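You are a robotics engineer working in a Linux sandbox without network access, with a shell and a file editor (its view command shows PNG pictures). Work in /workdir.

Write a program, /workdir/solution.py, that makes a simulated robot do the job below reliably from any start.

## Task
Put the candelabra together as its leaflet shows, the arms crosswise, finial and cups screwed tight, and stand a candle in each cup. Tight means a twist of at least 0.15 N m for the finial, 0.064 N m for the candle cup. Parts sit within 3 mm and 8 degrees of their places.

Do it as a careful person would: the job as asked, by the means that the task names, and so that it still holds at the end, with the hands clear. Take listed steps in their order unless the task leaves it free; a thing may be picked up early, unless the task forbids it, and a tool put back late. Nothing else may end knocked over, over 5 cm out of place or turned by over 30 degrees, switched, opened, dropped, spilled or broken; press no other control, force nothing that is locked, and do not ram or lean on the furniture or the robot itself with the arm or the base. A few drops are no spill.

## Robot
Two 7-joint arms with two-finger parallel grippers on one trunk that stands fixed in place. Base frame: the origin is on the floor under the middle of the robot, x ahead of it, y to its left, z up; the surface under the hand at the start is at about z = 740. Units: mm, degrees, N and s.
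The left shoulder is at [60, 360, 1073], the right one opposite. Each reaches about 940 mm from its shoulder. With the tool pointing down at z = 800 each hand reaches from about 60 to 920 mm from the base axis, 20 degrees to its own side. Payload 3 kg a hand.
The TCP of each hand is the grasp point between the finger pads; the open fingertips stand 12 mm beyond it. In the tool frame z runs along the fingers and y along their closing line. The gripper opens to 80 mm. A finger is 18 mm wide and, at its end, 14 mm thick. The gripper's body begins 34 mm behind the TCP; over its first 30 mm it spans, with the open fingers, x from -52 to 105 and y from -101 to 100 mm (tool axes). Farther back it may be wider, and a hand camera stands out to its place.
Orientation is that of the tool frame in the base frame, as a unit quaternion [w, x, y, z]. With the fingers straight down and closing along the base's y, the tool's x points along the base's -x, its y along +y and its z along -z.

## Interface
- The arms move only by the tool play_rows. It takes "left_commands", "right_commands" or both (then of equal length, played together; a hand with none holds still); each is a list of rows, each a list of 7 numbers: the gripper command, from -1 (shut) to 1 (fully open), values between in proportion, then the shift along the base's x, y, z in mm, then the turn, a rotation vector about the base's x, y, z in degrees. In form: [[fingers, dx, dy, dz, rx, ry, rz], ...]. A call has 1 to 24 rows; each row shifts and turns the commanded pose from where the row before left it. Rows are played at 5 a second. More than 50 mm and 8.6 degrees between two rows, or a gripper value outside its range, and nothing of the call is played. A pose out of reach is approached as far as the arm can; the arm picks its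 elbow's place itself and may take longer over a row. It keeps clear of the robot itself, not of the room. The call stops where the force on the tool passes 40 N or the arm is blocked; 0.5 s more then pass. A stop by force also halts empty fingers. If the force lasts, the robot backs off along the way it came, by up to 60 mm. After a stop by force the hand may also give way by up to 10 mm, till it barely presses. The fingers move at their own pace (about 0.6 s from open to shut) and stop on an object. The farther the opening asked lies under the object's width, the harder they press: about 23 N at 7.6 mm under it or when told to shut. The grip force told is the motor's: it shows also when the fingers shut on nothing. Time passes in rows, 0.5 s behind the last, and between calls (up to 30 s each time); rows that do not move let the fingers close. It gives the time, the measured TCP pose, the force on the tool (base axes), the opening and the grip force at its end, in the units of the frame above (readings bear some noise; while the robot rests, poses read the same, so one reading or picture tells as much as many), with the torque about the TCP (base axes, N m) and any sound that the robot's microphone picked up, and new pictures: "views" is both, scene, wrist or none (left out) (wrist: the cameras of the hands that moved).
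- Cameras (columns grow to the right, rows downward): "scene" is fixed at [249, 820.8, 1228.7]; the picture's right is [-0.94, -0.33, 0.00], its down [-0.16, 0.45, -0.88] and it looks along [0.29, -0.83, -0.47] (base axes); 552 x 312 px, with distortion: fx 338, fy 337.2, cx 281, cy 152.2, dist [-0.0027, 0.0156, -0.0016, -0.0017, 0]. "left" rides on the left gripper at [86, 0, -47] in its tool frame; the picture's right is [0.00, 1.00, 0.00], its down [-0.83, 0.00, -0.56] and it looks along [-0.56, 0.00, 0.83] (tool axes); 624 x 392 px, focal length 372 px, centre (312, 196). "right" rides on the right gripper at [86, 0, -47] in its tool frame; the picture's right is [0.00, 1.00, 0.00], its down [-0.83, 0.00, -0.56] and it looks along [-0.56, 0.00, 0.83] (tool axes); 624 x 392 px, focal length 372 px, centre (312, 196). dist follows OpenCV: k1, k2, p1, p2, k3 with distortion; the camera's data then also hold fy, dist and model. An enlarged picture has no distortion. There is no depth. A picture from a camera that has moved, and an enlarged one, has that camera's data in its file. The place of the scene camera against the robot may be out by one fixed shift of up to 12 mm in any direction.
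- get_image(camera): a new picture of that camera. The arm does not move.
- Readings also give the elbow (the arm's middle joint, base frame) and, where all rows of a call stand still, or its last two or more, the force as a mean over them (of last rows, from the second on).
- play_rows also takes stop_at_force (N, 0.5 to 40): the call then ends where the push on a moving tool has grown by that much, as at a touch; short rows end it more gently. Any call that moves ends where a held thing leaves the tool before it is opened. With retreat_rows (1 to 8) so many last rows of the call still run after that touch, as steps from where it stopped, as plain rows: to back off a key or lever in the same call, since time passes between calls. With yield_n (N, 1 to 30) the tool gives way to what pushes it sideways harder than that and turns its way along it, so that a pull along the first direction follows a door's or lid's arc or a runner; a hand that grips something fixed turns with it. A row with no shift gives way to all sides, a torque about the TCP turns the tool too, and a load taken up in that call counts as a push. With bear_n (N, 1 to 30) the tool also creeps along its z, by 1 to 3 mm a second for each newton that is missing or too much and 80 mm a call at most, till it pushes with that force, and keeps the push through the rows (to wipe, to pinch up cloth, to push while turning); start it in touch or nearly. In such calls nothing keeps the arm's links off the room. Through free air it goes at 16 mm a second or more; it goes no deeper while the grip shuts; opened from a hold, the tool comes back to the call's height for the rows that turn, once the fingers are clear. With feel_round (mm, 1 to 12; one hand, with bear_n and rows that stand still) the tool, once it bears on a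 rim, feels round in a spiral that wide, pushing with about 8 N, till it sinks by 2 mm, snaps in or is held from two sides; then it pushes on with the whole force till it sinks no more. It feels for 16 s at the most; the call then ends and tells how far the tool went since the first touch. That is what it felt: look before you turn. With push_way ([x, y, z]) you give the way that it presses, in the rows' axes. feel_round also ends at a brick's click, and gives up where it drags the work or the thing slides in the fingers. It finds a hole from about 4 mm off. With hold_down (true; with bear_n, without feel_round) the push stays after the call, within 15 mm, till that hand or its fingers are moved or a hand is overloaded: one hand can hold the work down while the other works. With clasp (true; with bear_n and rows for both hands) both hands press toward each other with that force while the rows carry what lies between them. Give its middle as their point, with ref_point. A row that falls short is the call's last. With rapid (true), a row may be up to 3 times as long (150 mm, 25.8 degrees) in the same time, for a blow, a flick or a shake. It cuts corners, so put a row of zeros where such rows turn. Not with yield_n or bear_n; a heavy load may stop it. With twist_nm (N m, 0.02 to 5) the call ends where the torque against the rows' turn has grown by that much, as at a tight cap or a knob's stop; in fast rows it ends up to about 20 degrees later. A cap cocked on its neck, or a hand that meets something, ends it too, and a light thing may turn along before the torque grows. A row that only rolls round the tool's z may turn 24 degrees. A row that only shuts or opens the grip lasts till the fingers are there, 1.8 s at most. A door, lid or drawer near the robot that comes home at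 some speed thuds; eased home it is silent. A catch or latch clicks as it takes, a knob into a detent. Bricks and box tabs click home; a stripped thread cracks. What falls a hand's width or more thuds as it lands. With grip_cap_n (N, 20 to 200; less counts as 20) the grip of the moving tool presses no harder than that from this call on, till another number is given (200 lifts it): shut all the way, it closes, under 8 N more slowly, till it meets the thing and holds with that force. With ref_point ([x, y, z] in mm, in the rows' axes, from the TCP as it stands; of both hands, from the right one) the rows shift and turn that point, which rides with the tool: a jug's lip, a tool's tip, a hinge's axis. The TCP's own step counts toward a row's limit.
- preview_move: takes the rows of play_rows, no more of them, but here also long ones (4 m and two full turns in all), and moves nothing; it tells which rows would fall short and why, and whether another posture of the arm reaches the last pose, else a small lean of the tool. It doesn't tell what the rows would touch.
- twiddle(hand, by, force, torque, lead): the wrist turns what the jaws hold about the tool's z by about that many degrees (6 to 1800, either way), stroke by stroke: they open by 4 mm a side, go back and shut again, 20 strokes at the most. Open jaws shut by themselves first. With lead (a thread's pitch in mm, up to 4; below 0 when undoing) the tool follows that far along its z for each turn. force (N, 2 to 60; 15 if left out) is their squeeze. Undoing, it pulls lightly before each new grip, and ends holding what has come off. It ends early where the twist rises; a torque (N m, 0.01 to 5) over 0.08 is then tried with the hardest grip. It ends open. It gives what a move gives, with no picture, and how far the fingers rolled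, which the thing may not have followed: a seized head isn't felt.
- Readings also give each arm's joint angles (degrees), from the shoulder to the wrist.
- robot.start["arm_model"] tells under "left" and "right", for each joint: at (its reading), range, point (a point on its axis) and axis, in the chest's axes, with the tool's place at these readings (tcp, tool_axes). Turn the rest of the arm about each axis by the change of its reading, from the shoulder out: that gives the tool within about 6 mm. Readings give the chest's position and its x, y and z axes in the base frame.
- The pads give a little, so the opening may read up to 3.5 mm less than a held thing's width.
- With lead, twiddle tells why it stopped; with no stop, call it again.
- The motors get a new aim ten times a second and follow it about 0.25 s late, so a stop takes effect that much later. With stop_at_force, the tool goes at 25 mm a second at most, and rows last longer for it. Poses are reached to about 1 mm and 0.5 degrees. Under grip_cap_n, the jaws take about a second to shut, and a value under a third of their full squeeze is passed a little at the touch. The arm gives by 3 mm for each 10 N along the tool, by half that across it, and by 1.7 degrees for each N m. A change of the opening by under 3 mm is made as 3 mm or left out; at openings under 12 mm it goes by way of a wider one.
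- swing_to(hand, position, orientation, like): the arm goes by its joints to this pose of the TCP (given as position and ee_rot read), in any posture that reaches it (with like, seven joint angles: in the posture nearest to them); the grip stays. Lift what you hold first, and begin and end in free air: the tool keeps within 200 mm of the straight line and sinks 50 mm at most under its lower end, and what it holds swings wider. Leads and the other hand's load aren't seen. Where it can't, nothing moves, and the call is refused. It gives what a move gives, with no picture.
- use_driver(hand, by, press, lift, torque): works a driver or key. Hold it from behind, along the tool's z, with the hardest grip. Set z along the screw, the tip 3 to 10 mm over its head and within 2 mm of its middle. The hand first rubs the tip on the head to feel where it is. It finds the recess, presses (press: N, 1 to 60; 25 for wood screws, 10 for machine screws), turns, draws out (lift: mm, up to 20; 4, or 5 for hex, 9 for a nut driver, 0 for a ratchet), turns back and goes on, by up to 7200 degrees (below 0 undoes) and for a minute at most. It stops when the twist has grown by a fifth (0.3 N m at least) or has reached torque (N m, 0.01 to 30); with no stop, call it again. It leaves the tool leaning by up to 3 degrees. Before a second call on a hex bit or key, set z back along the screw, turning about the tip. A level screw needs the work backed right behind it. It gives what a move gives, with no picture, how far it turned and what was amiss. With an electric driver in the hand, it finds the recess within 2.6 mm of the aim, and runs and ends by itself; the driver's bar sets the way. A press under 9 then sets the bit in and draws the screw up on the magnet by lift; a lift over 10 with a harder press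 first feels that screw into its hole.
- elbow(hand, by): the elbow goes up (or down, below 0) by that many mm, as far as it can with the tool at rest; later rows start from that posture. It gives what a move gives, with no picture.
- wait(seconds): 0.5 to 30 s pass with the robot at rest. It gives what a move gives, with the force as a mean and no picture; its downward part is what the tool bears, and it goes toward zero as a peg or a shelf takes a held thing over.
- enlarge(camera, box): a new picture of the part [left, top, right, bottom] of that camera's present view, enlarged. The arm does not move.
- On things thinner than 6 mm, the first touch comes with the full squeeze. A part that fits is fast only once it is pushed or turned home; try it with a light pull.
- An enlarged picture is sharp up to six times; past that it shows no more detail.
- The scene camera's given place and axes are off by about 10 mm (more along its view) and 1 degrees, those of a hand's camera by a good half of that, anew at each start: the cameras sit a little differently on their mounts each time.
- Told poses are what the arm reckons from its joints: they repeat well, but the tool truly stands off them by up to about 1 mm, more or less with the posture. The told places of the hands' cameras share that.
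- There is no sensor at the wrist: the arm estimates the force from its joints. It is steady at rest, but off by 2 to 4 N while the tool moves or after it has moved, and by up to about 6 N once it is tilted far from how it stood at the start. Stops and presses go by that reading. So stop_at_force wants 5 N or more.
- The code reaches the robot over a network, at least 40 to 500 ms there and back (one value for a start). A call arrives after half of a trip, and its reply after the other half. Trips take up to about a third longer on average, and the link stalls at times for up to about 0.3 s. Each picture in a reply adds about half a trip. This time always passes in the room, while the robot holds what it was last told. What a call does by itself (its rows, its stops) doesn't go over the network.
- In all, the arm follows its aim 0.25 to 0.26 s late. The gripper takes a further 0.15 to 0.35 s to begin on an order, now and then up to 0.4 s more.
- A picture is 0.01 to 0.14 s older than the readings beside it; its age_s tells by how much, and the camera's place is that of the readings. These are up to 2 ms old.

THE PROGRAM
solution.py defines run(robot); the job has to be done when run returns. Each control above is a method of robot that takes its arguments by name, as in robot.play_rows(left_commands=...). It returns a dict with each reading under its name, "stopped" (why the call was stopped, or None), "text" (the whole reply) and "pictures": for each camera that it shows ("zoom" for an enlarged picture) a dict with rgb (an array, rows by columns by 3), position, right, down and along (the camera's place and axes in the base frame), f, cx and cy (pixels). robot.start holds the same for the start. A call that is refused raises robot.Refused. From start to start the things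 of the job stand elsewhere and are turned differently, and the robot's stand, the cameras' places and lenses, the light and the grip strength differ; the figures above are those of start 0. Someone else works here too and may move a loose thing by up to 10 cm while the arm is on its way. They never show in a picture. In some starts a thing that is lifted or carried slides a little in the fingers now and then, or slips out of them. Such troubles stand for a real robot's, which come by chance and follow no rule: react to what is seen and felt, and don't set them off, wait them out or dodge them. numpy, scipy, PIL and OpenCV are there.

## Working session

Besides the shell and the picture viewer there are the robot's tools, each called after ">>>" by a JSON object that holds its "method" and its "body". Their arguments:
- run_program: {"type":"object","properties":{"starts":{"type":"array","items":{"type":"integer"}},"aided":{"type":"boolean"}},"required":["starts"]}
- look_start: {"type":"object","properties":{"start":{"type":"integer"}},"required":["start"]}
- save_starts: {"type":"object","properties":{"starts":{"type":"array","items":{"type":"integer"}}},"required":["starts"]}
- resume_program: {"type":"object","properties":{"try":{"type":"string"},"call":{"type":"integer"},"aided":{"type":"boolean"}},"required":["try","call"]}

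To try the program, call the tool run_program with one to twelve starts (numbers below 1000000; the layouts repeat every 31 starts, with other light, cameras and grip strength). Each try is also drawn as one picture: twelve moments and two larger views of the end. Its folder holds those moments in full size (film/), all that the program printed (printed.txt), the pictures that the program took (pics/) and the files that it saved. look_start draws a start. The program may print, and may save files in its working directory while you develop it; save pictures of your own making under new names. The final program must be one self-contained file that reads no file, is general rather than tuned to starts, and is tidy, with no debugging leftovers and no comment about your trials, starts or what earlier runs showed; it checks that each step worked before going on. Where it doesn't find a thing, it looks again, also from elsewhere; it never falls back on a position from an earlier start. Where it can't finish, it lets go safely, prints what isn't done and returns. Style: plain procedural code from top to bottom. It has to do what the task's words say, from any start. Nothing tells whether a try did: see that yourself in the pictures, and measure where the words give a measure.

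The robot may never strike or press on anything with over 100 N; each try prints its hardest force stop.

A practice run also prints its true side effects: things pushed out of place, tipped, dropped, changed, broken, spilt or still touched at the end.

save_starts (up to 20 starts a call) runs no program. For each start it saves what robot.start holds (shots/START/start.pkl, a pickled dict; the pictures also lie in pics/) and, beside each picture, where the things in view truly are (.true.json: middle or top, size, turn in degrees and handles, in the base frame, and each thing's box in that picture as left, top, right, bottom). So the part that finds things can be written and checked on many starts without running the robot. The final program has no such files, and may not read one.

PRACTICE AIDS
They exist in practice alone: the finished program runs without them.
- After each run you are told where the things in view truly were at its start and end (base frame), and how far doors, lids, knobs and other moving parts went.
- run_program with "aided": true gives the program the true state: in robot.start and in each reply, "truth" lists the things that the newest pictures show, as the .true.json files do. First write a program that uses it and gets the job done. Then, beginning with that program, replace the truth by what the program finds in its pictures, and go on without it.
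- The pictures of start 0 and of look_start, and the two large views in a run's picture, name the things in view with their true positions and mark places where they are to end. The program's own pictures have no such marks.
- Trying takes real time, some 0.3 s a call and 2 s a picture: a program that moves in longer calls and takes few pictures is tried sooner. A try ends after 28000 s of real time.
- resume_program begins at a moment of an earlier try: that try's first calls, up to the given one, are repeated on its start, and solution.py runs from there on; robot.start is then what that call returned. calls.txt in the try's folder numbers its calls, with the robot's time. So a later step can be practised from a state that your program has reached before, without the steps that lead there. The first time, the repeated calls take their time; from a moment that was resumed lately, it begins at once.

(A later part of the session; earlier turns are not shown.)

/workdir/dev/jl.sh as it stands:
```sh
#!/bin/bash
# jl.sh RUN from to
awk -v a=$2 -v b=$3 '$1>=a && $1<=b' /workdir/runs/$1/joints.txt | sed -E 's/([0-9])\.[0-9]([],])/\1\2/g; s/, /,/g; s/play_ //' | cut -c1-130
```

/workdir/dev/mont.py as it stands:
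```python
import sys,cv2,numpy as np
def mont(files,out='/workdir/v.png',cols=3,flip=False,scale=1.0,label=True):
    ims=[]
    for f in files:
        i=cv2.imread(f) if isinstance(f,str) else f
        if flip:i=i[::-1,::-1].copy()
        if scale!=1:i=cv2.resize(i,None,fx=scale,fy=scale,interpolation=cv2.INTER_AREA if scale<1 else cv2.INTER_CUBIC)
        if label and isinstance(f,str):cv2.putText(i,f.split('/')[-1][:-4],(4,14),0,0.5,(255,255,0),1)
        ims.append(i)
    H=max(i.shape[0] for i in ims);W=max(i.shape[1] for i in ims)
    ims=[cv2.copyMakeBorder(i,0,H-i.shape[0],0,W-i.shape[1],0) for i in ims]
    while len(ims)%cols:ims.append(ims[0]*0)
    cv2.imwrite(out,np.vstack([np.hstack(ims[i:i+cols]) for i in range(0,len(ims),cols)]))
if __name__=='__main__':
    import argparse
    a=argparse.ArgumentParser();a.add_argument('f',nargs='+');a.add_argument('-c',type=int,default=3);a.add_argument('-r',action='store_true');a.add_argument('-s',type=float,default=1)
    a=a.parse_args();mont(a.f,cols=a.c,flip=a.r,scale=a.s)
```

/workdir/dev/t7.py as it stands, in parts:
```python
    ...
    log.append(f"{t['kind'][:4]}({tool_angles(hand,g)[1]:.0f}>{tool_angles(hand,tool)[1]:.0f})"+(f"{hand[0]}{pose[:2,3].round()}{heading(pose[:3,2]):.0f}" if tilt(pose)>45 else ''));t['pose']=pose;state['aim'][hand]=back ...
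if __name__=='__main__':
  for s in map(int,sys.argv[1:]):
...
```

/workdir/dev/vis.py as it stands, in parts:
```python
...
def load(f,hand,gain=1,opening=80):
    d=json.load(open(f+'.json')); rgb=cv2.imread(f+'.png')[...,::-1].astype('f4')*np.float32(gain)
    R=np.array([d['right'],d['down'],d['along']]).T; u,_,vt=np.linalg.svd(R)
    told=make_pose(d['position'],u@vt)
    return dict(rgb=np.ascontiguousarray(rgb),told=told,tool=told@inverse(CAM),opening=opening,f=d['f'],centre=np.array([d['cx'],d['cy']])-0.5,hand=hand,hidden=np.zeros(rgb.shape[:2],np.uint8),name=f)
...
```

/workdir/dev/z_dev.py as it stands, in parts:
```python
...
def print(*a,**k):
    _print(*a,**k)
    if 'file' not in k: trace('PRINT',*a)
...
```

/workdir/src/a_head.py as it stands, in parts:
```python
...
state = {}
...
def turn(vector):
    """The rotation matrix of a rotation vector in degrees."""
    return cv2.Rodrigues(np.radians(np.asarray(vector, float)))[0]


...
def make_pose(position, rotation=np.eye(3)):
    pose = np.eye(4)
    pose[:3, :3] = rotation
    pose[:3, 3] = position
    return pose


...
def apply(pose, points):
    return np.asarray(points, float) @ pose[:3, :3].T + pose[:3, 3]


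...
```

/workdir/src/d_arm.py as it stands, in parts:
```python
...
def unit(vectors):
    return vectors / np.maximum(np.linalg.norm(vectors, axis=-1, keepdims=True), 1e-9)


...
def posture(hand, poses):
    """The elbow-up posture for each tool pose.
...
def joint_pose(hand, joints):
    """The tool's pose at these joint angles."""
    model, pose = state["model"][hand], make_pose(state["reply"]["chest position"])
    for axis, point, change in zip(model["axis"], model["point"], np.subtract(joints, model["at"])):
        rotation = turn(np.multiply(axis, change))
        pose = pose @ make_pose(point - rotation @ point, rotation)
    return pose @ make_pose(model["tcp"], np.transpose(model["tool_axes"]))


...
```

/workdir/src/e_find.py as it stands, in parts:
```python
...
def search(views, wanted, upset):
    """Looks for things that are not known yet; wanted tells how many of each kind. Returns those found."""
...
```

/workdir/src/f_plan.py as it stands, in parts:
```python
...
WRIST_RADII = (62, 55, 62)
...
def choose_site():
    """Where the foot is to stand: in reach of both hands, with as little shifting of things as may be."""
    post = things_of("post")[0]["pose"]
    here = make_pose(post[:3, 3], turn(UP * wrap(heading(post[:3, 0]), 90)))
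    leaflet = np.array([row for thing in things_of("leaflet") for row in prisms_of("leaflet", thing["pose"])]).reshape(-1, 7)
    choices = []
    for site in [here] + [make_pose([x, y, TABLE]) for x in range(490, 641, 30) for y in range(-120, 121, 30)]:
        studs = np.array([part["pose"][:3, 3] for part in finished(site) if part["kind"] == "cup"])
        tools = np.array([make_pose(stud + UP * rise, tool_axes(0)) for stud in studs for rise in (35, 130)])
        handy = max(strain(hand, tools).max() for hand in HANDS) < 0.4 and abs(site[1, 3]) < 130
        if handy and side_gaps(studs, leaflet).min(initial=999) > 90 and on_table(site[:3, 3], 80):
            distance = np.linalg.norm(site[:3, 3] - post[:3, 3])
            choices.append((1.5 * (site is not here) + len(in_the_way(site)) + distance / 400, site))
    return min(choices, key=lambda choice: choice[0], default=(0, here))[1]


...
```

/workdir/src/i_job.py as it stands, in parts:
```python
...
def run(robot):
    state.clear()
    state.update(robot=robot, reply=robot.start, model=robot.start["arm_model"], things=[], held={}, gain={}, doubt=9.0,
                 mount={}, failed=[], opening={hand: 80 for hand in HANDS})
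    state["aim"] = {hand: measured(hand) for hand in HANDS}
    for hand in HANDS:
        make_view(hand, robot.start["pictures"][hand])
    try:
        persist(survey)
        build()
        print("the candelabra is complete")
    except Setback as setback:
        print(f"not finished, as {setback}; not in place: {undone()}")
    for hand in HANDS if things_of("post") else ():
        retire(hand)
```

```bash
cd /workdir/dev; for r in ../runs/026_*; do grep -H -m1 -E "leant|blocked" $r/log.txt | cut -c9-150; done; ./jl.sh 026_start43 299 302; ./jl.sh 026_start37 461 464;./jl.sh 026_start37 696 698;  ./jl.sh 026_start39 552 554; cat > wr.py <<'EOF'
from vis import *
import pickle,re
pk=pickle.load(open('/workdir/shots/0/start.pkl','rb'));state['model']=pk['arm_model'];state['reply']=pk
def chain(hand,joints):
    model,pose=state['model'][hand],make_pose(pk['chest position']);out=[]
    for axis,point,change in zip(model['axis'],model['point'],np.subtract(joints,model['at'])):
        out.append((apply(pose,point),pose[:3,:3]@axis))
        R=turn(np.multiply(axis,change));pose=pose@make_pose(point-R@point,R)
    return out,pose@make_pose(model['tcp'],np.transpose(model['tool_axes']))
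def line(run,n):
    for l in open(f'/workdir/runs/{run}/joints.txt'):
        if l.startswith(f'{n} '): return ('left' if l.split()[2]=='l' else 'right'),eval(re.search(r' j (\[[^]]*\])',l)[1])
if __name__=='__main__':
  for a in sys.argv[1:]:
    run,n,x,y=a.split(',');h,j=line('026_start'+run,n);c,T=chain(h,j);top=np.array([float(x),float(y),885])
    W,ax6=c[5];ax5=c[4][1];side=np.cross(ax5,ax6)
    d=top-W;P=posture(h,T[None])[2][0]
    print(a,'wrist',W.round(),'model',P[0].round(),'bulge dir',unit(P[1]-P[0])@ax6,'post top in link5 (along,j6,side)',np.round([d@ax5,d@ax6,d@side]),'model gaps',(np.linalg.norm(P[:3]-top,axis=1)-WRIST_RADII).round())
EOF
python3 wr.py 39,343,520,-60 39,344,520,-60 39,553,520,-60 43,301,550,-61 37,463,490,119 37,697,490,119
```

```text
026_start37/log.txt:#463 t755    reply ['the right forearm leant on something, up to 45 N', 'hardest press of base, trunk or arm so far: 38 N'
026_start39/log.txt:#344 t520    reply ['the left forearm leant on something, up to 26 N']
026_start43/log.txt:#301 t444    reply ['the left forearm leant on something, up to 25 N', 'stopped in row 10 (left hand): the arm was blocked
299 l 443 [731,-38,799] [-127,-29,0] e [323,174,1128] j [34,66,4,57,-39,62,-72] F [1,-0,0] 0.14 w 51.7
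300 l 444 [731,-37,800] [-127,-29,0] e [323,175,1130] j [34,65,4,57,-39,62,-72] F [1,-1,0] 0.08 w 51.7
301 l 447 [743,-26,779] [-127,-29,0] e [329,178,1109] j [33,69,4,54,-39,61,-73] F [1,-2,0] 0.08 w 51.7
302 l 450 [724,-50,830] [-127,-29,0] e [317,172,1145] j [35,63,5,58,-38,65,-72] F [1,-1,0] 0.01 w 51.7
461 r 753 [654,15,799] [-23,29,0] e [181,-76,1179] j [78,60,-47,100,26,24,53] F [-1,-0,2] -0.05 w 50.0
462 r 755 [654,15,799] [-23,29,0] e [181,-76,1180] j [78,60,-47,100,26,24,53] F [-1,-0,2] -0.06 w 50.0
463 r 758 [659,9,793] [-23,29,0] e [188,-78,1178] j [76,61,-45,100,27,22,52] F [-0,0,-0] -0.09 w 50.0
464 r 761 [632,19,844] [-23,29,0] e [154,-82,1216] j [84,54,-50,106,24,25,54] F [0,-0,0] -0.11 w 50.0
696 r 1201 [650,8,807] [-23,28,-0] e [150,-56,1151] j [86,68,-56,100,47,30,40] F [-2,0,0] 0.03 w 50.4
697 r 1202 [658,11,802] [-23,29,0] e [158,-57,1146] j [84,68,-55,98,47,29,40] F [-1,-0,0] -0.05 w 50.4
698 r 1206 [630,20,853] [-23,29,0] e [124,-59,1182] j [91,62,-60,104,44,32,42] F [1,1,-0] -0.19 w 50.4
552 l 912 [691,30,810] [19,28,-0] e [187,71,1156] j [78,66,-54,98,49,27,29] F [-2,-0,0] -0.11 w 50.7
553 l 914 [694,28,811] [19,28,-0] e [189,72,1156] j [78,66,-53,97,50,26,29] F [-2,0,1] -0.09 w 50.7
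554 l 917 [666,19,863] [19,28,-0] e [154,72,1194] j [85,60,-58,104,46,29,31] F [-0,-0,-2] -0.29 w 50.7
39,343,520,-60 wrist [531.  61. 971.] model [557. 105. 979.] bulge dir 0.8327857552118466 post top in link5 (along,j6,side) [ -79. -122.   34.] model gaps [131. 185. 201.]
39,344,520,-60 wrist [519.  28. 953.] model [561.  76. 985.] bulge dir 0.6724587125094489 post top in link5 (along,j6,side) [ -45. -102.    5.] model gaps [111. 161. 185.]
39,553,520,-60 wrist [521.  11. 955.] model [565.  75. 989.] bulge dir 0.5405612694997515 post top in link5 (along,j6,side) [-38. -84.  38.] model gaps [114. 166. 187.]
43,301,550,-61 wrist [627. -37. 970.] model [624. -39. 968.] bulge dir 0.9988153191772396 post top in link5 (along,j6,side) [  -7. -109.   43.] model gaps [ 51. 110.  89.]
37,463,490,119 wrist [495.  -3. 939.] model [540. -42. 971.] bulge dir 0.7091825180049002 post top in link5 (along,j6,side) [ 35. 125.  30.] model gaps [127. 104. 198.]
37,697,490,119 wrist [490.  18. 950.] model [538. -37. 986.] bulge dir 0.5725420493749536 post top in link5 (along,j6,side) [ 37. 113. -12.] model gaps [130. 105. 204.]
```

```bash
cd /workdir; wc -l src/*.py dev/z_dev.py; cat mk.sh; cat src/a_head.py src/b_shapes.py
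```

```text
   72 src/a_head.py
   79 src/b_shapes.py
  247 src/c_fit.py
  209 src/d_arm.py
  144 src/e_find.py
  369 src/f_plan.py
  199 src/g_track.py
  330 src/h_act.py
  124 src/i_job.py
   51 dev/z_dev.py
 1824 total
#!/bin/bash
# mk.sh [experiment file]: development build
cd /workdir; cat src/[a-y]_*.py dev/z_dev.py $1 > solution.py; python3 -m py_compile solution.py
"""Assembles the candelabra: bell cover, long arm, bead, short arm, collar, finial, cups, candles.

Units are mm and degrees. A pose is a 4 x 4 matrix. A thing's own frame has its origin in the
middle of its underside and z along its axis; an arm runs along its own x.
"""
import cv2
import numpy as np
from scipy import ndimage
from scipy.optimize import least_squares
from scipy.spatial.transform import Rotation

TABLE = 740.0
UP = np.array([0.0, 0.0, 1.0])
HANDS = ("left", "right")

state = {}


# ---------------------------------------------------------------- poses

def turn(vector):
    """The rotation matrix of a rotation vector in degrees."""
    return cv2.Rodrigues(np.radians(np.asarray(vector, float)))[0]


def turn_vector(rotation):
    return np.degrees(Rotation.from_matrix(rotation).as_rotvec())


def make_pose(position, rotation=np.eye(3)):
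    pose = np.eye(4)
    pose[:3, :3] = rotation
    pose[:3, 3] = position
    return pose


def inverse(pose):
    return make_pose(-pose[:3, :3].T @ pose[:3, 3], pose[:3, :3].T)


def apply(pose, points):
    return np.asarray(points, float) @ pose[:3, :3].T + pose[:3, 3]


def shifted(pose, step):
    return make_pose(pose[:3, 3] + step, pose[:3, :3])


def wrap(angle, period=360.0):
    return (angle + period / 2) % period - period / 2


def heading(vector):
    return np.degrees(np.arctan2(vector[1], vector[0]))


def way(angle):
    return np.array([np.cos(np.radians(angle)), np.sin(np.radians(angle)), 0.0])


def angle_between(a, b):
    return np.degrees(np.arccos(np.clip(np.dot(a, b), -1, 1)))


def tool_axes(yaw, pitch=0.0, roll=0.0):
    """Fingers down, the camera looking toward yaw; pitch lifts the fingers that way."""
    return turn([0, 0, yaw]) @ turn([0, -pitch, 0]) @ turn([roll, 0, 0]) @ np.diag([-1.0, 1.0, -1.0])


def tool_yaw(pose):
    return heading(pose[:3, 1]) - 90.0


# ---------------------------------------------------------------- shapes
# A shape is a list of convex pieces, each a set of corner points.

def ring(radius, z, count=40, x=0.0):
    a = (np.arange(count) + 0.5) * 2 * np.pi / count
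    return np.stack([x + radius * np.cos(a), radius * np.sin(a), np.full(count, float(z))], 1)


def lathe(*profiles, count=40, x=0.0):
    """Turned pieces, each from a convex list of (radius, height)."""
    return [np.vstack([ring(r, z, count, x) for r, z in profile]) for profile in profiles]


def block(xs, ys, zs):
    return np.array([[x, y, z] for x in xs for y in ys for z in zs], float)


def arm_shape(span, tube):
    """A hub, and on each side a tube along the points (x, z) and a dish with its stud."""
    pieces = lathe([(14.5, 0), (14.5, 13.2), (13.7, 14)])
    around = ring(4.7, 0, 16)
    for side in (-1, 1):
        pieces += lathe([(9.0, 0), (9.0, 12)], [(22.0, 12), (22.0, DISH_TOP)],
                        [(2.9, DISH_TOP), (2.9, 21), (2.0, 22)], x=side * span)
        hoops = [around[:, [2, 0, 1]] + [side * x, 0, z] for x, z in tube]
        pieces += [np.vstack(pair) for pair in zip(hoops, hoops[1:])]
    return pieces


SPAN = {"long arm": 100.0, "short arm": 64.0}
DISH_TOP = 14.0
SHAPE = {
    "foot": lathe([(64, 0), (64, 16), (60, 20)], count=72),
    "post": lathe([(7.07, 20), (7.07, 127), (5.7, 128)], count=4) + lathe([(2.9, 128), (2.9, 143.8), (2.0, 145)], count=24),
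    "bell cover": lathe([(27.6, 0), (27.6, 3), (22.4, 10), (15.5, 17)], [(15.5, 17), (12.5, 25)],
                        [(12.5, 25), (13.6, 36)]),
    "long arm": arm_shape(100, [(12, 7), (26, 9), (44, 17.5), (52, 19), (62, 17.3), (84, 8.2), (94, 7)]),
    "bead": lathe([(10.7, 0), (15.3, 5), (18.1, 11), (18.9, 18), (18.1, 25), (15.3, 31), (10.7, 36)]),
    "short arm": arm_shape(64, [(12, 7), (58, 7)]),
    "collar": lathe([(11.8, 0), (15.4, 3.3), (15.4, 9), (11.8, 12.2)]),
    "finial": lathe([(12.2, 0), (12.2, 3.5), (8.7, 9.4)], [(8.7, 9.4), (8.7, 16.4)],
                    [(9.6, 16.4), (13.5, 22.8), (13.5, 35.6), (0.1, 49.3)]),
    "cup": lathe([(12.2, 0), (12.2, 11)], [(17, 11), (20, 13.7), (21.4, 18), (21.7, 37.5), (21.1, 39)]),
    "candle": lathe([(18, 0), (18, 43)]),
    "leaflet": [np.vstack([block((0, 190), (-210, 210), (0, 5)), block((125,), (-210, 210), (262,))])],
}
CORNERS = {kind: np.vstack(pieces) for kind, pieces in SHAPE.items()}
HEIGHT = {kind: corners[:, 2].max() for kind, corners in CORNERS.items()}
RADIUS = {kind: np.hypot(corners[:, 0], corners[:, 1]).max() for kind, corners in CORNERS.items()}
MATERIAL = {"foot": "dark", "bead": "dark", "candle": "wax", "leaflet": "wax"}
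COUNT = {"foot": 1, "bell cover": 1, "long arm": 1, "bead": 1, "short arm": 1, "collar": 1, "finial": 1,
         "cup": 4, "candle": 4}
TILTS = {"bell cover": (0, 112, 180), "bead": (0, 90), "finial": (0, 90), "cup": (0, 90, 180), "candle": (0, 90)}


def finger_shape(opening, margin):
    inner = opening / 2 - 3 - margin
    return [np.vstack([block((-9 - margin, 9 + margin), (side * inner, side * (opening / 2 + thick + margin)), (z,))
                       for thick, z in ((14, 10.5 + margin), (26, -34))]) for side in (-1, 1)]


def middle(kind, pose):
    return apply(pose, [0, 0, HEIGHT[kind] / 2])


def tilt(pose):
    return angle_between(pose[:3, 2], UP)


def grounded(kind, pose):
    """The pose raised or lowered till the thing touches the table."""
    return shifted(pose, UP * (TABLE - apply(pose, CORNERS["foot" if kind == "post" else kind])[:, 2].min()))


def resting(kind, spot, yaw=0.0, lean=0.0):
    """The pose on the table with the middle over spot, the axis leaning toward yaw."""
    rotation = turn([0, 0, yaw]) @ turn([0, lean, 0])
    return grounded(kind, make_pose([*spot[:2], TABLE] - rotation[:, 2] * HEIGHT[kind] / 2, rotation))
```

```bash
cd /workdir; cat src/c_fit.py src/d_arm.py
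```

```text
# ---------------------------------------------------------------- fitting shapes to pictures

def camera_pose(view):
    return view["tool"] @ state["mount"][view["hand"]]


def project(view, camera, points):
    local = apply(inverse(camera), points)
    return view["f"] * local[..., :2] / np.maximum(local[..., 2:], 1.0) + view["centre"]


def ground_point(view, pixel, z):
    """Where the rays through pixels meet the height z."""
    camera = camera_pose(view)
    rays = (np.asarray(pixel, float) - view["centre"]) / view["f"] @ camera[:3, :2].T + camera[:3, 2]
    return camera[:3, 3] + rays * (z - camera[2, 3]) / np.minimum(rays[..., 2:], -1e-3)


def draw(view, pieces, pose, mask=None):
    """Paints the silhouette of a shape into a mask of the picture's size."""
    if mask is None:
        mask = np.zeros(view["rgb"].shape[:2], np.uint8)
    camera = inverse(pose) @ camera_pose(view)
    for piece in pieces:
        if np.min((piece - camera[:3, 3]) @ camera[:3, 2]) > 8:
            hull = cv2.convexHull(np.rint(project(view, camera, piece) * 16).astype(np.int32))
            cv2.fillConvexPoly(mask, hull, 1, shift=4)
    return mask


def outline(view, camera, pieces, count):
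    """About count points on a shape's silhouette, with their outward normals in the picture.

    The camera's pose and the points are in the shape's own frame.
    """
    starts, ends, hulls = [], [], []
    for piece in pieces:
        if np.min((piece - camera[:3, 3]) @ camera[:3, 2]) > 8:
            flat = project(view, camera, piece)
            order = cv2.convexHull(flat.astype(np.float32), returnPoints=False)[:, 0]
            starts.append(piece[order])
            ends.append(piece[np.roll(order, -1)])
            hulls.append(flat[order])
    if not hulls:
        return np.zeros((0, 3)), np.zeros((0, 2))
    starts, ends = np.vstack(starts), np.vstack(ends)
    sides = project(view, camera, ends) - project(view, camera, starts)
    lengths = np.linalg.norm(sides, axis=1) + 1e-9
    run = np.cumsum(lengths)
    spacing = max(1.0, run[-1] / count)
    marks = np.arange(spacing / 2, run[-1], spacing)
    side = np.searchsorted(run, marks)
    share = 1 - (run[side] - marks) / lengths[side]
    points = starts[side] + (ends[side] - starts[side]) * share[:, None]
    normals = sides[side][:, ::-1] * [1, -1] / lengths[side, None]
    beyond = project(view, camera, points) + 0.6 * normals
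    free = np.ones(len(points), bool)
    for hull in hulls if len(hulls) > 1 else ():
        outward = (np.roll(hull, -1, 0) - hull)[:, ::-1] * [1, -1]
        free &= (beyond @ outward.T - np.sum(hull * outward, 1)).max(1) > 0
    return points[free], normals[free]


def sample(image, pixels):
    pixels = pixels.astype(np.float32)
    return cv2.remap(image, pixels[..., 0], pixels[..., 1], cv2.INTER_LINEAR, borderMode=cv2.BORDER_REPLICATE)


def find_edges(view, material, pixels, normals, reach):
    """Along each normal: how far off the best edge of that material lies, and how clear it is."""
    step = max(0.5, reach / 14)
    half = int(round(max(1.0, step) / step))
    side = 2 * half
    span = int(np.ceil(reach / step))
    offsets = np.arange(-span - side - 1, span + side + 2) * step
    line = pixels[:, None] + offsets[None, :, None] * normals[:, None]
    across = 0.8 * normals[:, None, ::-1] * [1, -1]
    colour = (sample(view["rgb"], line - across) + sample(view["rgb"], line + across)) / 2
    middle = np.arange(side, len(offsets) - side)
    inner, outer = colour[:, middle - side], colour[:, middle + side]
    contrast = np.log((inner.sum(2) + 25) / (outer.sum(2) + 25))
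    if material == "brass":
        signal, clear = colour @ [1, 0, -1], (brassiness(inner) - brassiness(outer)) / 0.2
    elif material == "dark":
        signal, clear = -colour.sum(2), -contrast / 0.3
    else:
        signal, clear = colour.sum(2), contrast / 0.2
    slope = signal[:, middle - half] - signal[:, middle + half]
    if material == "shaded wax":
        slope, clear = np.abs(slope), np.abs(clear) * 1.6
    clear = np.clip(clear, 0, 1)
    response = slope * clear * np.exp(-0.5 * (offsets[middle] / reach) ** 2)
    peak = (slope[:, 1:-1] >= slope[:, :-2]) & (slope[:, 1:-1] >= slope[:, 2:])
    best = np.argmax(response[:, 1:-1] * peak, 1) + 1
    row = np.arange(len(best))
    a, b, c = slope[row, best - 1], slope[row, best], slope[row, best + 1]
    fine = np.clip(0.5 * (a - c) / np.minimum(a - 2 * b + c, -1e-6), -0.5, 0.5)
    return offsets[middle[best]] + fine * step, clear[row, best] * peak[row, best - 1]


def brassiness(colour):
    return (colour[..., 0] - colour[..., 2]) / (colour[..., 0] + colour[..., 2] + 12.0)


def match_edges(view, kind, pose, reach, extra=()):
    """Outline points of a thing with normals, the pixels where its edges were found, and weights."""
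    camera = inverse(pose) @ camera_pose(view)
    pieces = [*SHAPE[kind], *extra]
    points, normals = outline(view, camera, pieces, min(70 + 40 * len(pieces), 600))
    pixels = project(view, camera, points)
    height, width = view["hidden"].shape
    shown = np.all((pixels > 2) & (pixels < [width - 3, height - 3]), 1)
    column, row = np.rint(pixels[shown]).astype(int).T
    shown[shown] = view["hidden"][row, column] == 0
    points, normals, pixels = points[shown], normals[shown], pixels[shown]
    zoom = np.maximum(0.45 * view["f"] / np.linalg.norm(points - camera[:3, 3], axis=1), 1.0)
    offsets, weights = np.zeros(0), np.zeros(0)
    if len(points):
        shaded = kind == "candle" and np.linalg.norm(camera[:3, 3]) < 230
        material = "shaded wax" if shaded else MATERIAL.get(kind, "brass")
        offsets, weights = find_edges(view, material, pixels, normals * zoom[:, None], reach)
    return {"points": points, "normals": normals, "found": pixels + (offsets * zoom)[:, None] * normals,
            "weights": weights, "zoom": zoom, "shown": shown.mean() if len(shown) else 0.0}


def misfit(view, camera, pose, match):
    pixels = project(view, inverse(pose) @ camera, match["points"])
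    return np.sum((pixels - match["found"]) * match["normals"], 1) / match["zoom"]


def nudged(pose, change, pivot):
    """The pose shifted by change[:3] and turned by change[3:] about a point of its own."""
    rotation = turn(change[3:]) @ pose[:3, :3]
    return make_pose(apply(pose, pivot) + change[:3] - rotation @ pivot, rotation)


def robust_solve(residuals, weights, slack, offset, scale):
    """The change that best removes the residuals, outliers aside; offset + change is held to slack."""
    free = np.flatnonzero(slack > 0)
    base = residuals(np.zeros(len(slack)))
    slopes = np.stack([(residuals(0.01 * np.eye(len(slack))[i]) - base) / 0.01 for i in free], 1)
    step = np.zeros(len(free))
    for _ in range(6):
        trust = weights / (1 + ((base + slopes @ step) / scale) ** 2) ** 2
        normal = slopes.T @ (slopes * trust[:, None]) + np.diag(slack[free] ** -2.0)
        step = -np.linalg.solve(normal, slopes.T @ (trust * base) + offset[free] / slack[free] ** 2)
    change = np.zeros(len(slack))
    change[free] = step
    return change


def narrowing(reach):
    return [reach * 0.6 ** i for i in range(9) if reach * 0.6 ** i > 2.0] + [2.0, 2.0]


def fit(views, kind, pose, slack, reach=6.0, extra=()):
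    """Fits a thing's pose, with the extra pieces that it carries, to the edges in the views.

    slack tells how far it may shift along and turn about the base's x, y and z; 0 is not at all,
    and None for z keeps it on the table. Returns the pose, the share of its visible outline that
    lies on edges, and the largest share that one view shows.
    """
    on_table = slack[2] is None
    slack, total = np.array([value or 0.0 for value in slack]), np.zeros(6)
    cameras = [camera_pose(view) for view in views]

    def moved(change):
        result = nudged(pose, change, UP * HEIGHT[kind] / 2)
        return grounded(kind, result) if on_table else result

    def residuals(change):
        result = moved(change)
        return np.concatenate([misfit(v, c, result, m) for v, c, m in zip(views, cameras, matches)])

    for width in narrowing(reach):
        matches = [match_edges(view, kind, pose, width, extra) for view in views]
        weights = np.concatenate([match["weights"] for match in matches])
        shown = max(match["shown"] for match in matches)
        if weights.sum() < 8:
            return pose, 0.0, shown
        change = robust_solve(residuals, weights, slack, total, 0.6 * width)
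        errors = residuals(change)
        pose, total = moved(change), total + change
    return pose, float(np.mean((np.abs(errors) < 1.2) & (weights > 0.4))), shown


def table_slack(kind, pose):
    """How a thing that rests on the table can be off."""
    lying = 45 < tilt(pose) < 150
    return [30, 30, None, 8 * lying, 8 * lying, 20 * (lying or kind in SPAN or kind in ("post", "leaflet"))]


def masked(view, *subjects):
    """The view with the fingers marked as hidden, and all known things that cover or look like the subjects."""
    hidden = draw(view, finger_shape(view["opening"], state["doubt"]), view["tool"])
    held = state["held"].get(view["hand"])

    def place(thing):
        return view["tool"] @ thing["grip"] if thing is held else thing["pose"]

    def distance(thing):
        return np.linalg.norm(middle(thing["kind"], place(thing)) - camera_pose(view)[:3, 3])

    for thing in state["things"]:
        backdrop = (subjects and MATERIAL.get(subjects[0]["kind"]) != MATERIAL.get(thing["kind"])
                    and (thing["kind"] in ("foot", "leaflet") or distance(thing) > distance(subjects[0])))
        if not backdrop and not among(thing, subjects):
            draw(view, SHAPE[thing["kind"]], place(thing), hidden)
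    return dict(view, hidden=cv2.dilate(hidden, np.ones((5, 5), np.uint8)))


def among(thing, things):
    return any(thing is other for other in things)


def in_sight(view, kind, pose):
    pixels = project(view, camera_pose(view), apply(pose, CORNERS[kind][::7]))
    return np.mean(np.all((pixels > 0) & (pixels < view["rgb"].shape[1::-1]), 1)) > 0.3


def calibrate(views, things, reach, shift=8.0, swivel=0.6):
    """Adjusts how the cameras sit on the hands together with the places of the things."""
    pairs = [(masked(view, thing), i) for view in views for i, thing in enumerate(things)
             if in_sight(view, thing["kind"], thing["pose"])]
    slack = np.concatenate([([shift] * 3 + [swivel] * 3) * 2]
                           + [np.multiply(table_slack(t["kind"], t["pose"])[5] > 0, [0, 0, 0, 0, 0, 20]) + [30, 30, 0, 0, 0, 0]
                              for t in things])
    total = np.zeros(len(slack))

    def adjusted(change):
        change = change.reshape(-1, 6)
        mounts = {hand: nudged(state["mount"][hand], step, np.zeros(3)) for hand, step in zip(HANDS, change)}
        return mounts, [nudged(t["pose"], step, np.zeros(3)) if step.any() else t["pose"] for t, step in zip(things, change[2:])]

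    def residuals(change):
        mounts, poses = adjusted(change)
        return np.concatenate([misfit(view, view["tool"] @ mounts[view["hand"]], poses[i], match)
                               for (view, i), match in zip(pairs, matches)])

    for width in narrowing(reach):
        matches = [match_edges(view, things[i]["kind"], things[i]["pose"], width) for view, i in pairs]
        change = robust_solve(residuals, np.concatenate([match["weights"] for match in matches]), slack, total, 0.6 * width)
        state["mount"], poses = adjusted(change)
        total += change
        for thing, pose in zip(things, poses):
            thing["pose"] = pose

# ---------------------------------------------------------------- moving the arms

SHOULDER = {"left": np.array([60.0, 360.0, 1073.0]), "right": np.array([60.0, -360.0, 1073.0])}
SIDE = {"left": 1.0, "right": -1.0}
WRIST_MIDDLE = {"left": -45.0, "right": 45.0}
WRIST_RANGE = 162.0
UPPER_ARM, FOREARM = 326.6, 392.8
NEAREST, FARTHEST = 262.0, 712.0
PARK = {hand: make_pose([440, 420 * SIDE[hand], 1070], tool_axes(-90 * SIDE[hand])) for hand in HANDS}
OTHER = {"left": "right", "right": "left"}


class Setback(Exception):
    """A step went wrong in a way that calls for a new look and a new plan."""


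def note(reply):
    state["reply"] = reply
    return reply


def reading(hand, name):
    return state["reply"][f"{hand}_{name}"]


def measured(hand):
    w, x, y, z = reading(hand, "ee_rot")
    return make_pose(reading(hand, "position"), Rotation.from_quat([x, y, z, w]).as_matrix())


def unit(vectors):
    return vectors / np.maximum(np.linalg.norm(vectors, axis=-1, keepdims=True), 1e-9)


def dot(a, b):
    return np.sum(a * b, -1, keepdims=True)


def posture(hand, poses):
    """The elbow-up posture for each tool pose.

    Returns the reach used, the last joint's angle, points of wrist and elbow, and how far the
    wrist is bent down and sideways.
    """
    along = poses[:, :3, 2]
    flange = poses[:, :3, 3] - 207 * along
    radial = unit((flange - SHOULDER[hand]) * [1, 1, 0])
    outward = radial + UP * dot(along, radial)
    for _ in range(6):
        offset = unit(outward - along * dot(outward, along))
        wrist = flange - 88 * offset
        reach = np.linalg.norm(wrist - SHOULDER[hand], axis=1)
        line = (wrist - SHOULDER[hand]) / reach[:, None]
        above = unit(UP - line * line[:, 2:])
        bend = np.arccos(np.clip((reach ** 2 + FOREARM ** 2 - UPPER_ARM ** 2) / (2 * reach * FOREARM), -1, 1))[:, None]
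        dip = bend + np.radians(12.1)
        lead, over = line * np.cos(dip) - above * np.sin(dip), line * np.sin(dip) + above * np.cos(dip)
        down = -dot(along, over)
        outward = lead * np.where(down < 0, -1, 1) + 0.1 * over * dot(lead, along)
    last = np.degrees(np.arctan2(-dot(offset, poses[:, :3, 1]), -dot(offset, poses[:, :3, 0])))[:, 0]
    elbow = wrist - FOREARM * (line * np.cos(bend) - above * np.sin(bend))
    points = np.stack([wrist, wrist + 55 * np.cross(offset, along), wrist - 130 * lead - 30 * UP, elbow], 1)
    return reach, wrap(last - WRIST_MIDDLE[hand]), points, down[:, 0], np.abs(dot(along, np.cross(line, above)))[:, 0]


def strain(hand, poses):
    """For each tool pose: 0 if it is easy for the arm, rising to 1 where it is out of reach."""
    reach, last, points, down, sideways = posture(hand, poses)
    apart = np.linalg.norm(poses[:, :2, 3] - PARK[OTHER[hand]][:2, 3], axis=1)
    limits = [(reach - FARTHEST) / 50, (NEAREST - reach) / 40, (np.abs(last) - WRIST_RANGE) / 20,
              (-0.35 - down) / 0.4, np.minimum(0.1 - down, sideways - 0.2) / 0.1,
              (-250 - SIDE[hand] * poses[:, 1, 3]) / 40, (220 - apart) / 30,
              (state["table"]["right"] + 165 - points[:, 3, 1]) / 25, (points[:, 3, 1] - 520) / 25]
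    return np.maximum(np.max(limits, 0) + 1, 0)


def tool_angles(hand, pose):
    """Yaw, pitch and roll of a tool pose, the yaw on the side that the last joint allows."""
    yaw, pitch, roll = Rotation.from_matrix(pose[:3, :3] @ np.diag([-1.0, 1.0, -1.0])).as_euler("ZYX", degrees=True)
    about = heading(pose[:3, 3] - SHOULDER[hand]) + WRIST_MIDDLE[hand] + posture(hand, pose[None])[1][0]
    return np.array([about + wrap(yaw - about), -pitch, roll])


def between(hand, start, goal, mm=30.0, degrees=7.5):
    """Evenly spaced poses from start (left out) to goal."""
    first, last = tool_angles(hand, start), tool_angles(hand, goal)
    size = max(np.linalg.norm(goal[:3, 3] - start[:3, 3]) / mm, np.abs(last - first).sum() / degrees)
    return [make_pose(start[:3, 3] + (goal[:3, 3] - start[:3, 3]) * share, tool_axes(*first + (last - first) * share))
            for share in np.linspace(0, 1, int(np.ceil(size - 1e-6)) + 1)[1:]]


def backed(pose, distance):
    """The tool pose drawn back along the fingers."""
    return shifted(pose, -distance * pose[:3, 2])


def play(hand, poses, **options):
    """Moves the tool through the poses. Returns why it was stopped, or None."""
    fingers = state["opening"][hand] / 40 - 1
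    for first in range(0, len(poses), 24):
        part = poses[first:first + 24]
        rows = [[float(v) for v in (fingers, *(b[:3, 3] - a[:3, 3]), *turn_vector(b[:3, :3] @ a[:3, :3].T))]
                for a, b in zip([state["aim"][hand]] + part, part)]
        reply = note(state["robot"].play_rows(**{f"{hand}_commands": rows}, **options))
        stopped = reply["stopped"] or ("out of reach" if "out of reach" in reply["text"] else None)
        state["aim"][hand] = measured(hand) if stopped else part[-1]
        if hand in state["held"] and ("left the tool" in reply["text"] or reading(hand, "grip_width") < 4):
            raise Setback(f"the {state['held'][hand]['kind']} slipped out of the fingers")
        if stopped:
            return stopped
    return None


def joint_pose(hand, joints):
    """The tool's pose at these joint angles."""
    model, pose = state["model"][hand], make_pose(state["reply"]["chest position"])
    for axis, point, change in zip(model["axis"], model["point"], np.subtract(joints, model["at"])):
        rotation = turn(np.multiply(axis, change))
        pose = pose @ make_pose(point - rotation @ point, rotation)
    return pose @ make_pose(model["tcp"], np.transpose(model["tool_axes"]))


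def raise_elbow(hand):
    """Brings back an elbow that has wandered sideways, in steps that barely move the tool."""
    pose = state["aim"][hand]
    x, y, z, w = Rotation.from_matrix(pose[:3, :3]).as_quat()
    lowest, highest = np.transpose(state["model"][hand]["range"])

    def error(angles, third):
        gap = inverse(pose) @ joint_pose(hand, angles)
        return [*gap[:3, 3], *4 * turn_vector(gap[:3, :3]), angles[2] - third]

    for _ in range(3):
        joints = np.array(reading(hand, "joint angles"))
        for share in (0.0, 0.5, 0.75) if abs(joints[2]) > 8 else ():
            goal = least_squares(error, joints, args=(share * joints[2],)).x
            if np.linalg.norm(error((joints + goal) / 2, 0)[:6]) < 5 and np.all((lowest + 4 < goal) & (goal < highest - 4)):
                break
        else:
            return
        try:
            reply = note(state["robot"].swing_to(hand=hand, position=pose[:3, 3].tolist(), orientation=[w, x, y, z], like=goal.tolist()))
        except state["robot"].Refused:
            return
        trace("elbow", joints[2], reading(hand, "joint angles")[2], np.abs(reading(hand, "joint angles") - goal).max())
        if reply["stopped"]:
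            state["aim"][hand] = measured(hand)
            raise Setback(reply["stopped"])
        if abs(reading(hand, "joint angles")[2] - joints[2]) < 2:
            return


def follow(hand, path):
    """Moves the tool along a path through free air, minding the elbow after every few degrees round the shoulder."""
    bearings = [heading(pose[:3, 3] - SHOULDER[hand]) for pose in [state["aim"][hand]] + path]
    swept = np.cumsum(np.abs(np.diff(bearings)))
    legs = int(np.ceil(swept[-1] / 22 + 1e-6))
    ends = [int(np.searchsorted(swept, swept[-1] * leg / legs)) + 1 for leg in range(1, legs)] + [len(path)]
    for first, last in zip([0] + ends, ends):
        stopped = play(hand, path[first:last] + path[last - 1:last])
        if stopped:
            raise Setback(stopped)
        if swept[-1] > 8:
            raise_elbow(hand)


def glide(hand, goal, mm=25.0):
    """Moves the tool straight to the goal through free air."""
    follow(hand, between(hand, state["aim"][hand], goal, mm) or [goal])


def settle(hand, goal):
    """Brings the tool to the goal nearby and takes out what the arm falls short."""
    glide(hand, goal, 10)
    for _ in range(2):
        error = goal[:3, 3] - measured(hand)[:3, 3]
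        if 0.25 < np.linalg.norm(error) < 4:
            play(hand, [shifted(state["aim"][hand], error)] * 2)


def feel(hand, step, mm=3.0, force=7.0):
    """Shifts the tool slowly by step, stopping at a touch. Returns how much of the way is left."""
    start = measured(hand)[:3, 3]
    goal = shifted(state["aim"][hand], step)
    play(hand, between(hand, state["aim"][hand], goal, mm) + [goal], stop_at_force=force)
    return np.dot(start + step - measured(hand)[:3, 3], unit(step))


def set_fingers(hand, opening):
    state["opening"][hand] = opening
    play(hand, [state["aim"][hand]])
    return reading(hand, "grip_width")


def make_view(hand, picture):
    """A hand camera's picture. Its pose is reckoned from the tool's, as that is what the arm is steered by."""
    rgb = np.asarray(picture["rgb"], np.float32)
    if hand not in state["mount"]:
        axes = Rotation.from_matrix(np.transpose([picture["right"], picture["down"], picture["along"]])).as_matrix()
        state["mount"][hand] = inverse(measured(hand)) @ make_pose(picture["position"], axes)
        state["gain"][hand] = 100 / np.median(rgb[:280].reshape(-1, 3), 0)
    return {"hand": hand, "rgb": rgb * state["gain"][hand], "tool": measured(hand), "opening": reading(hand, "grip_width"),
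            "f": picture["f"], "centre": np.array([picture["cx"], picture["cy"]]) - 0.5}


def look(hand):
    note(state["robot"].wait(seconds=0.5))
    return make_view(hand, state["robot"].get_image(camera=hand)["pictures"][hand])
```

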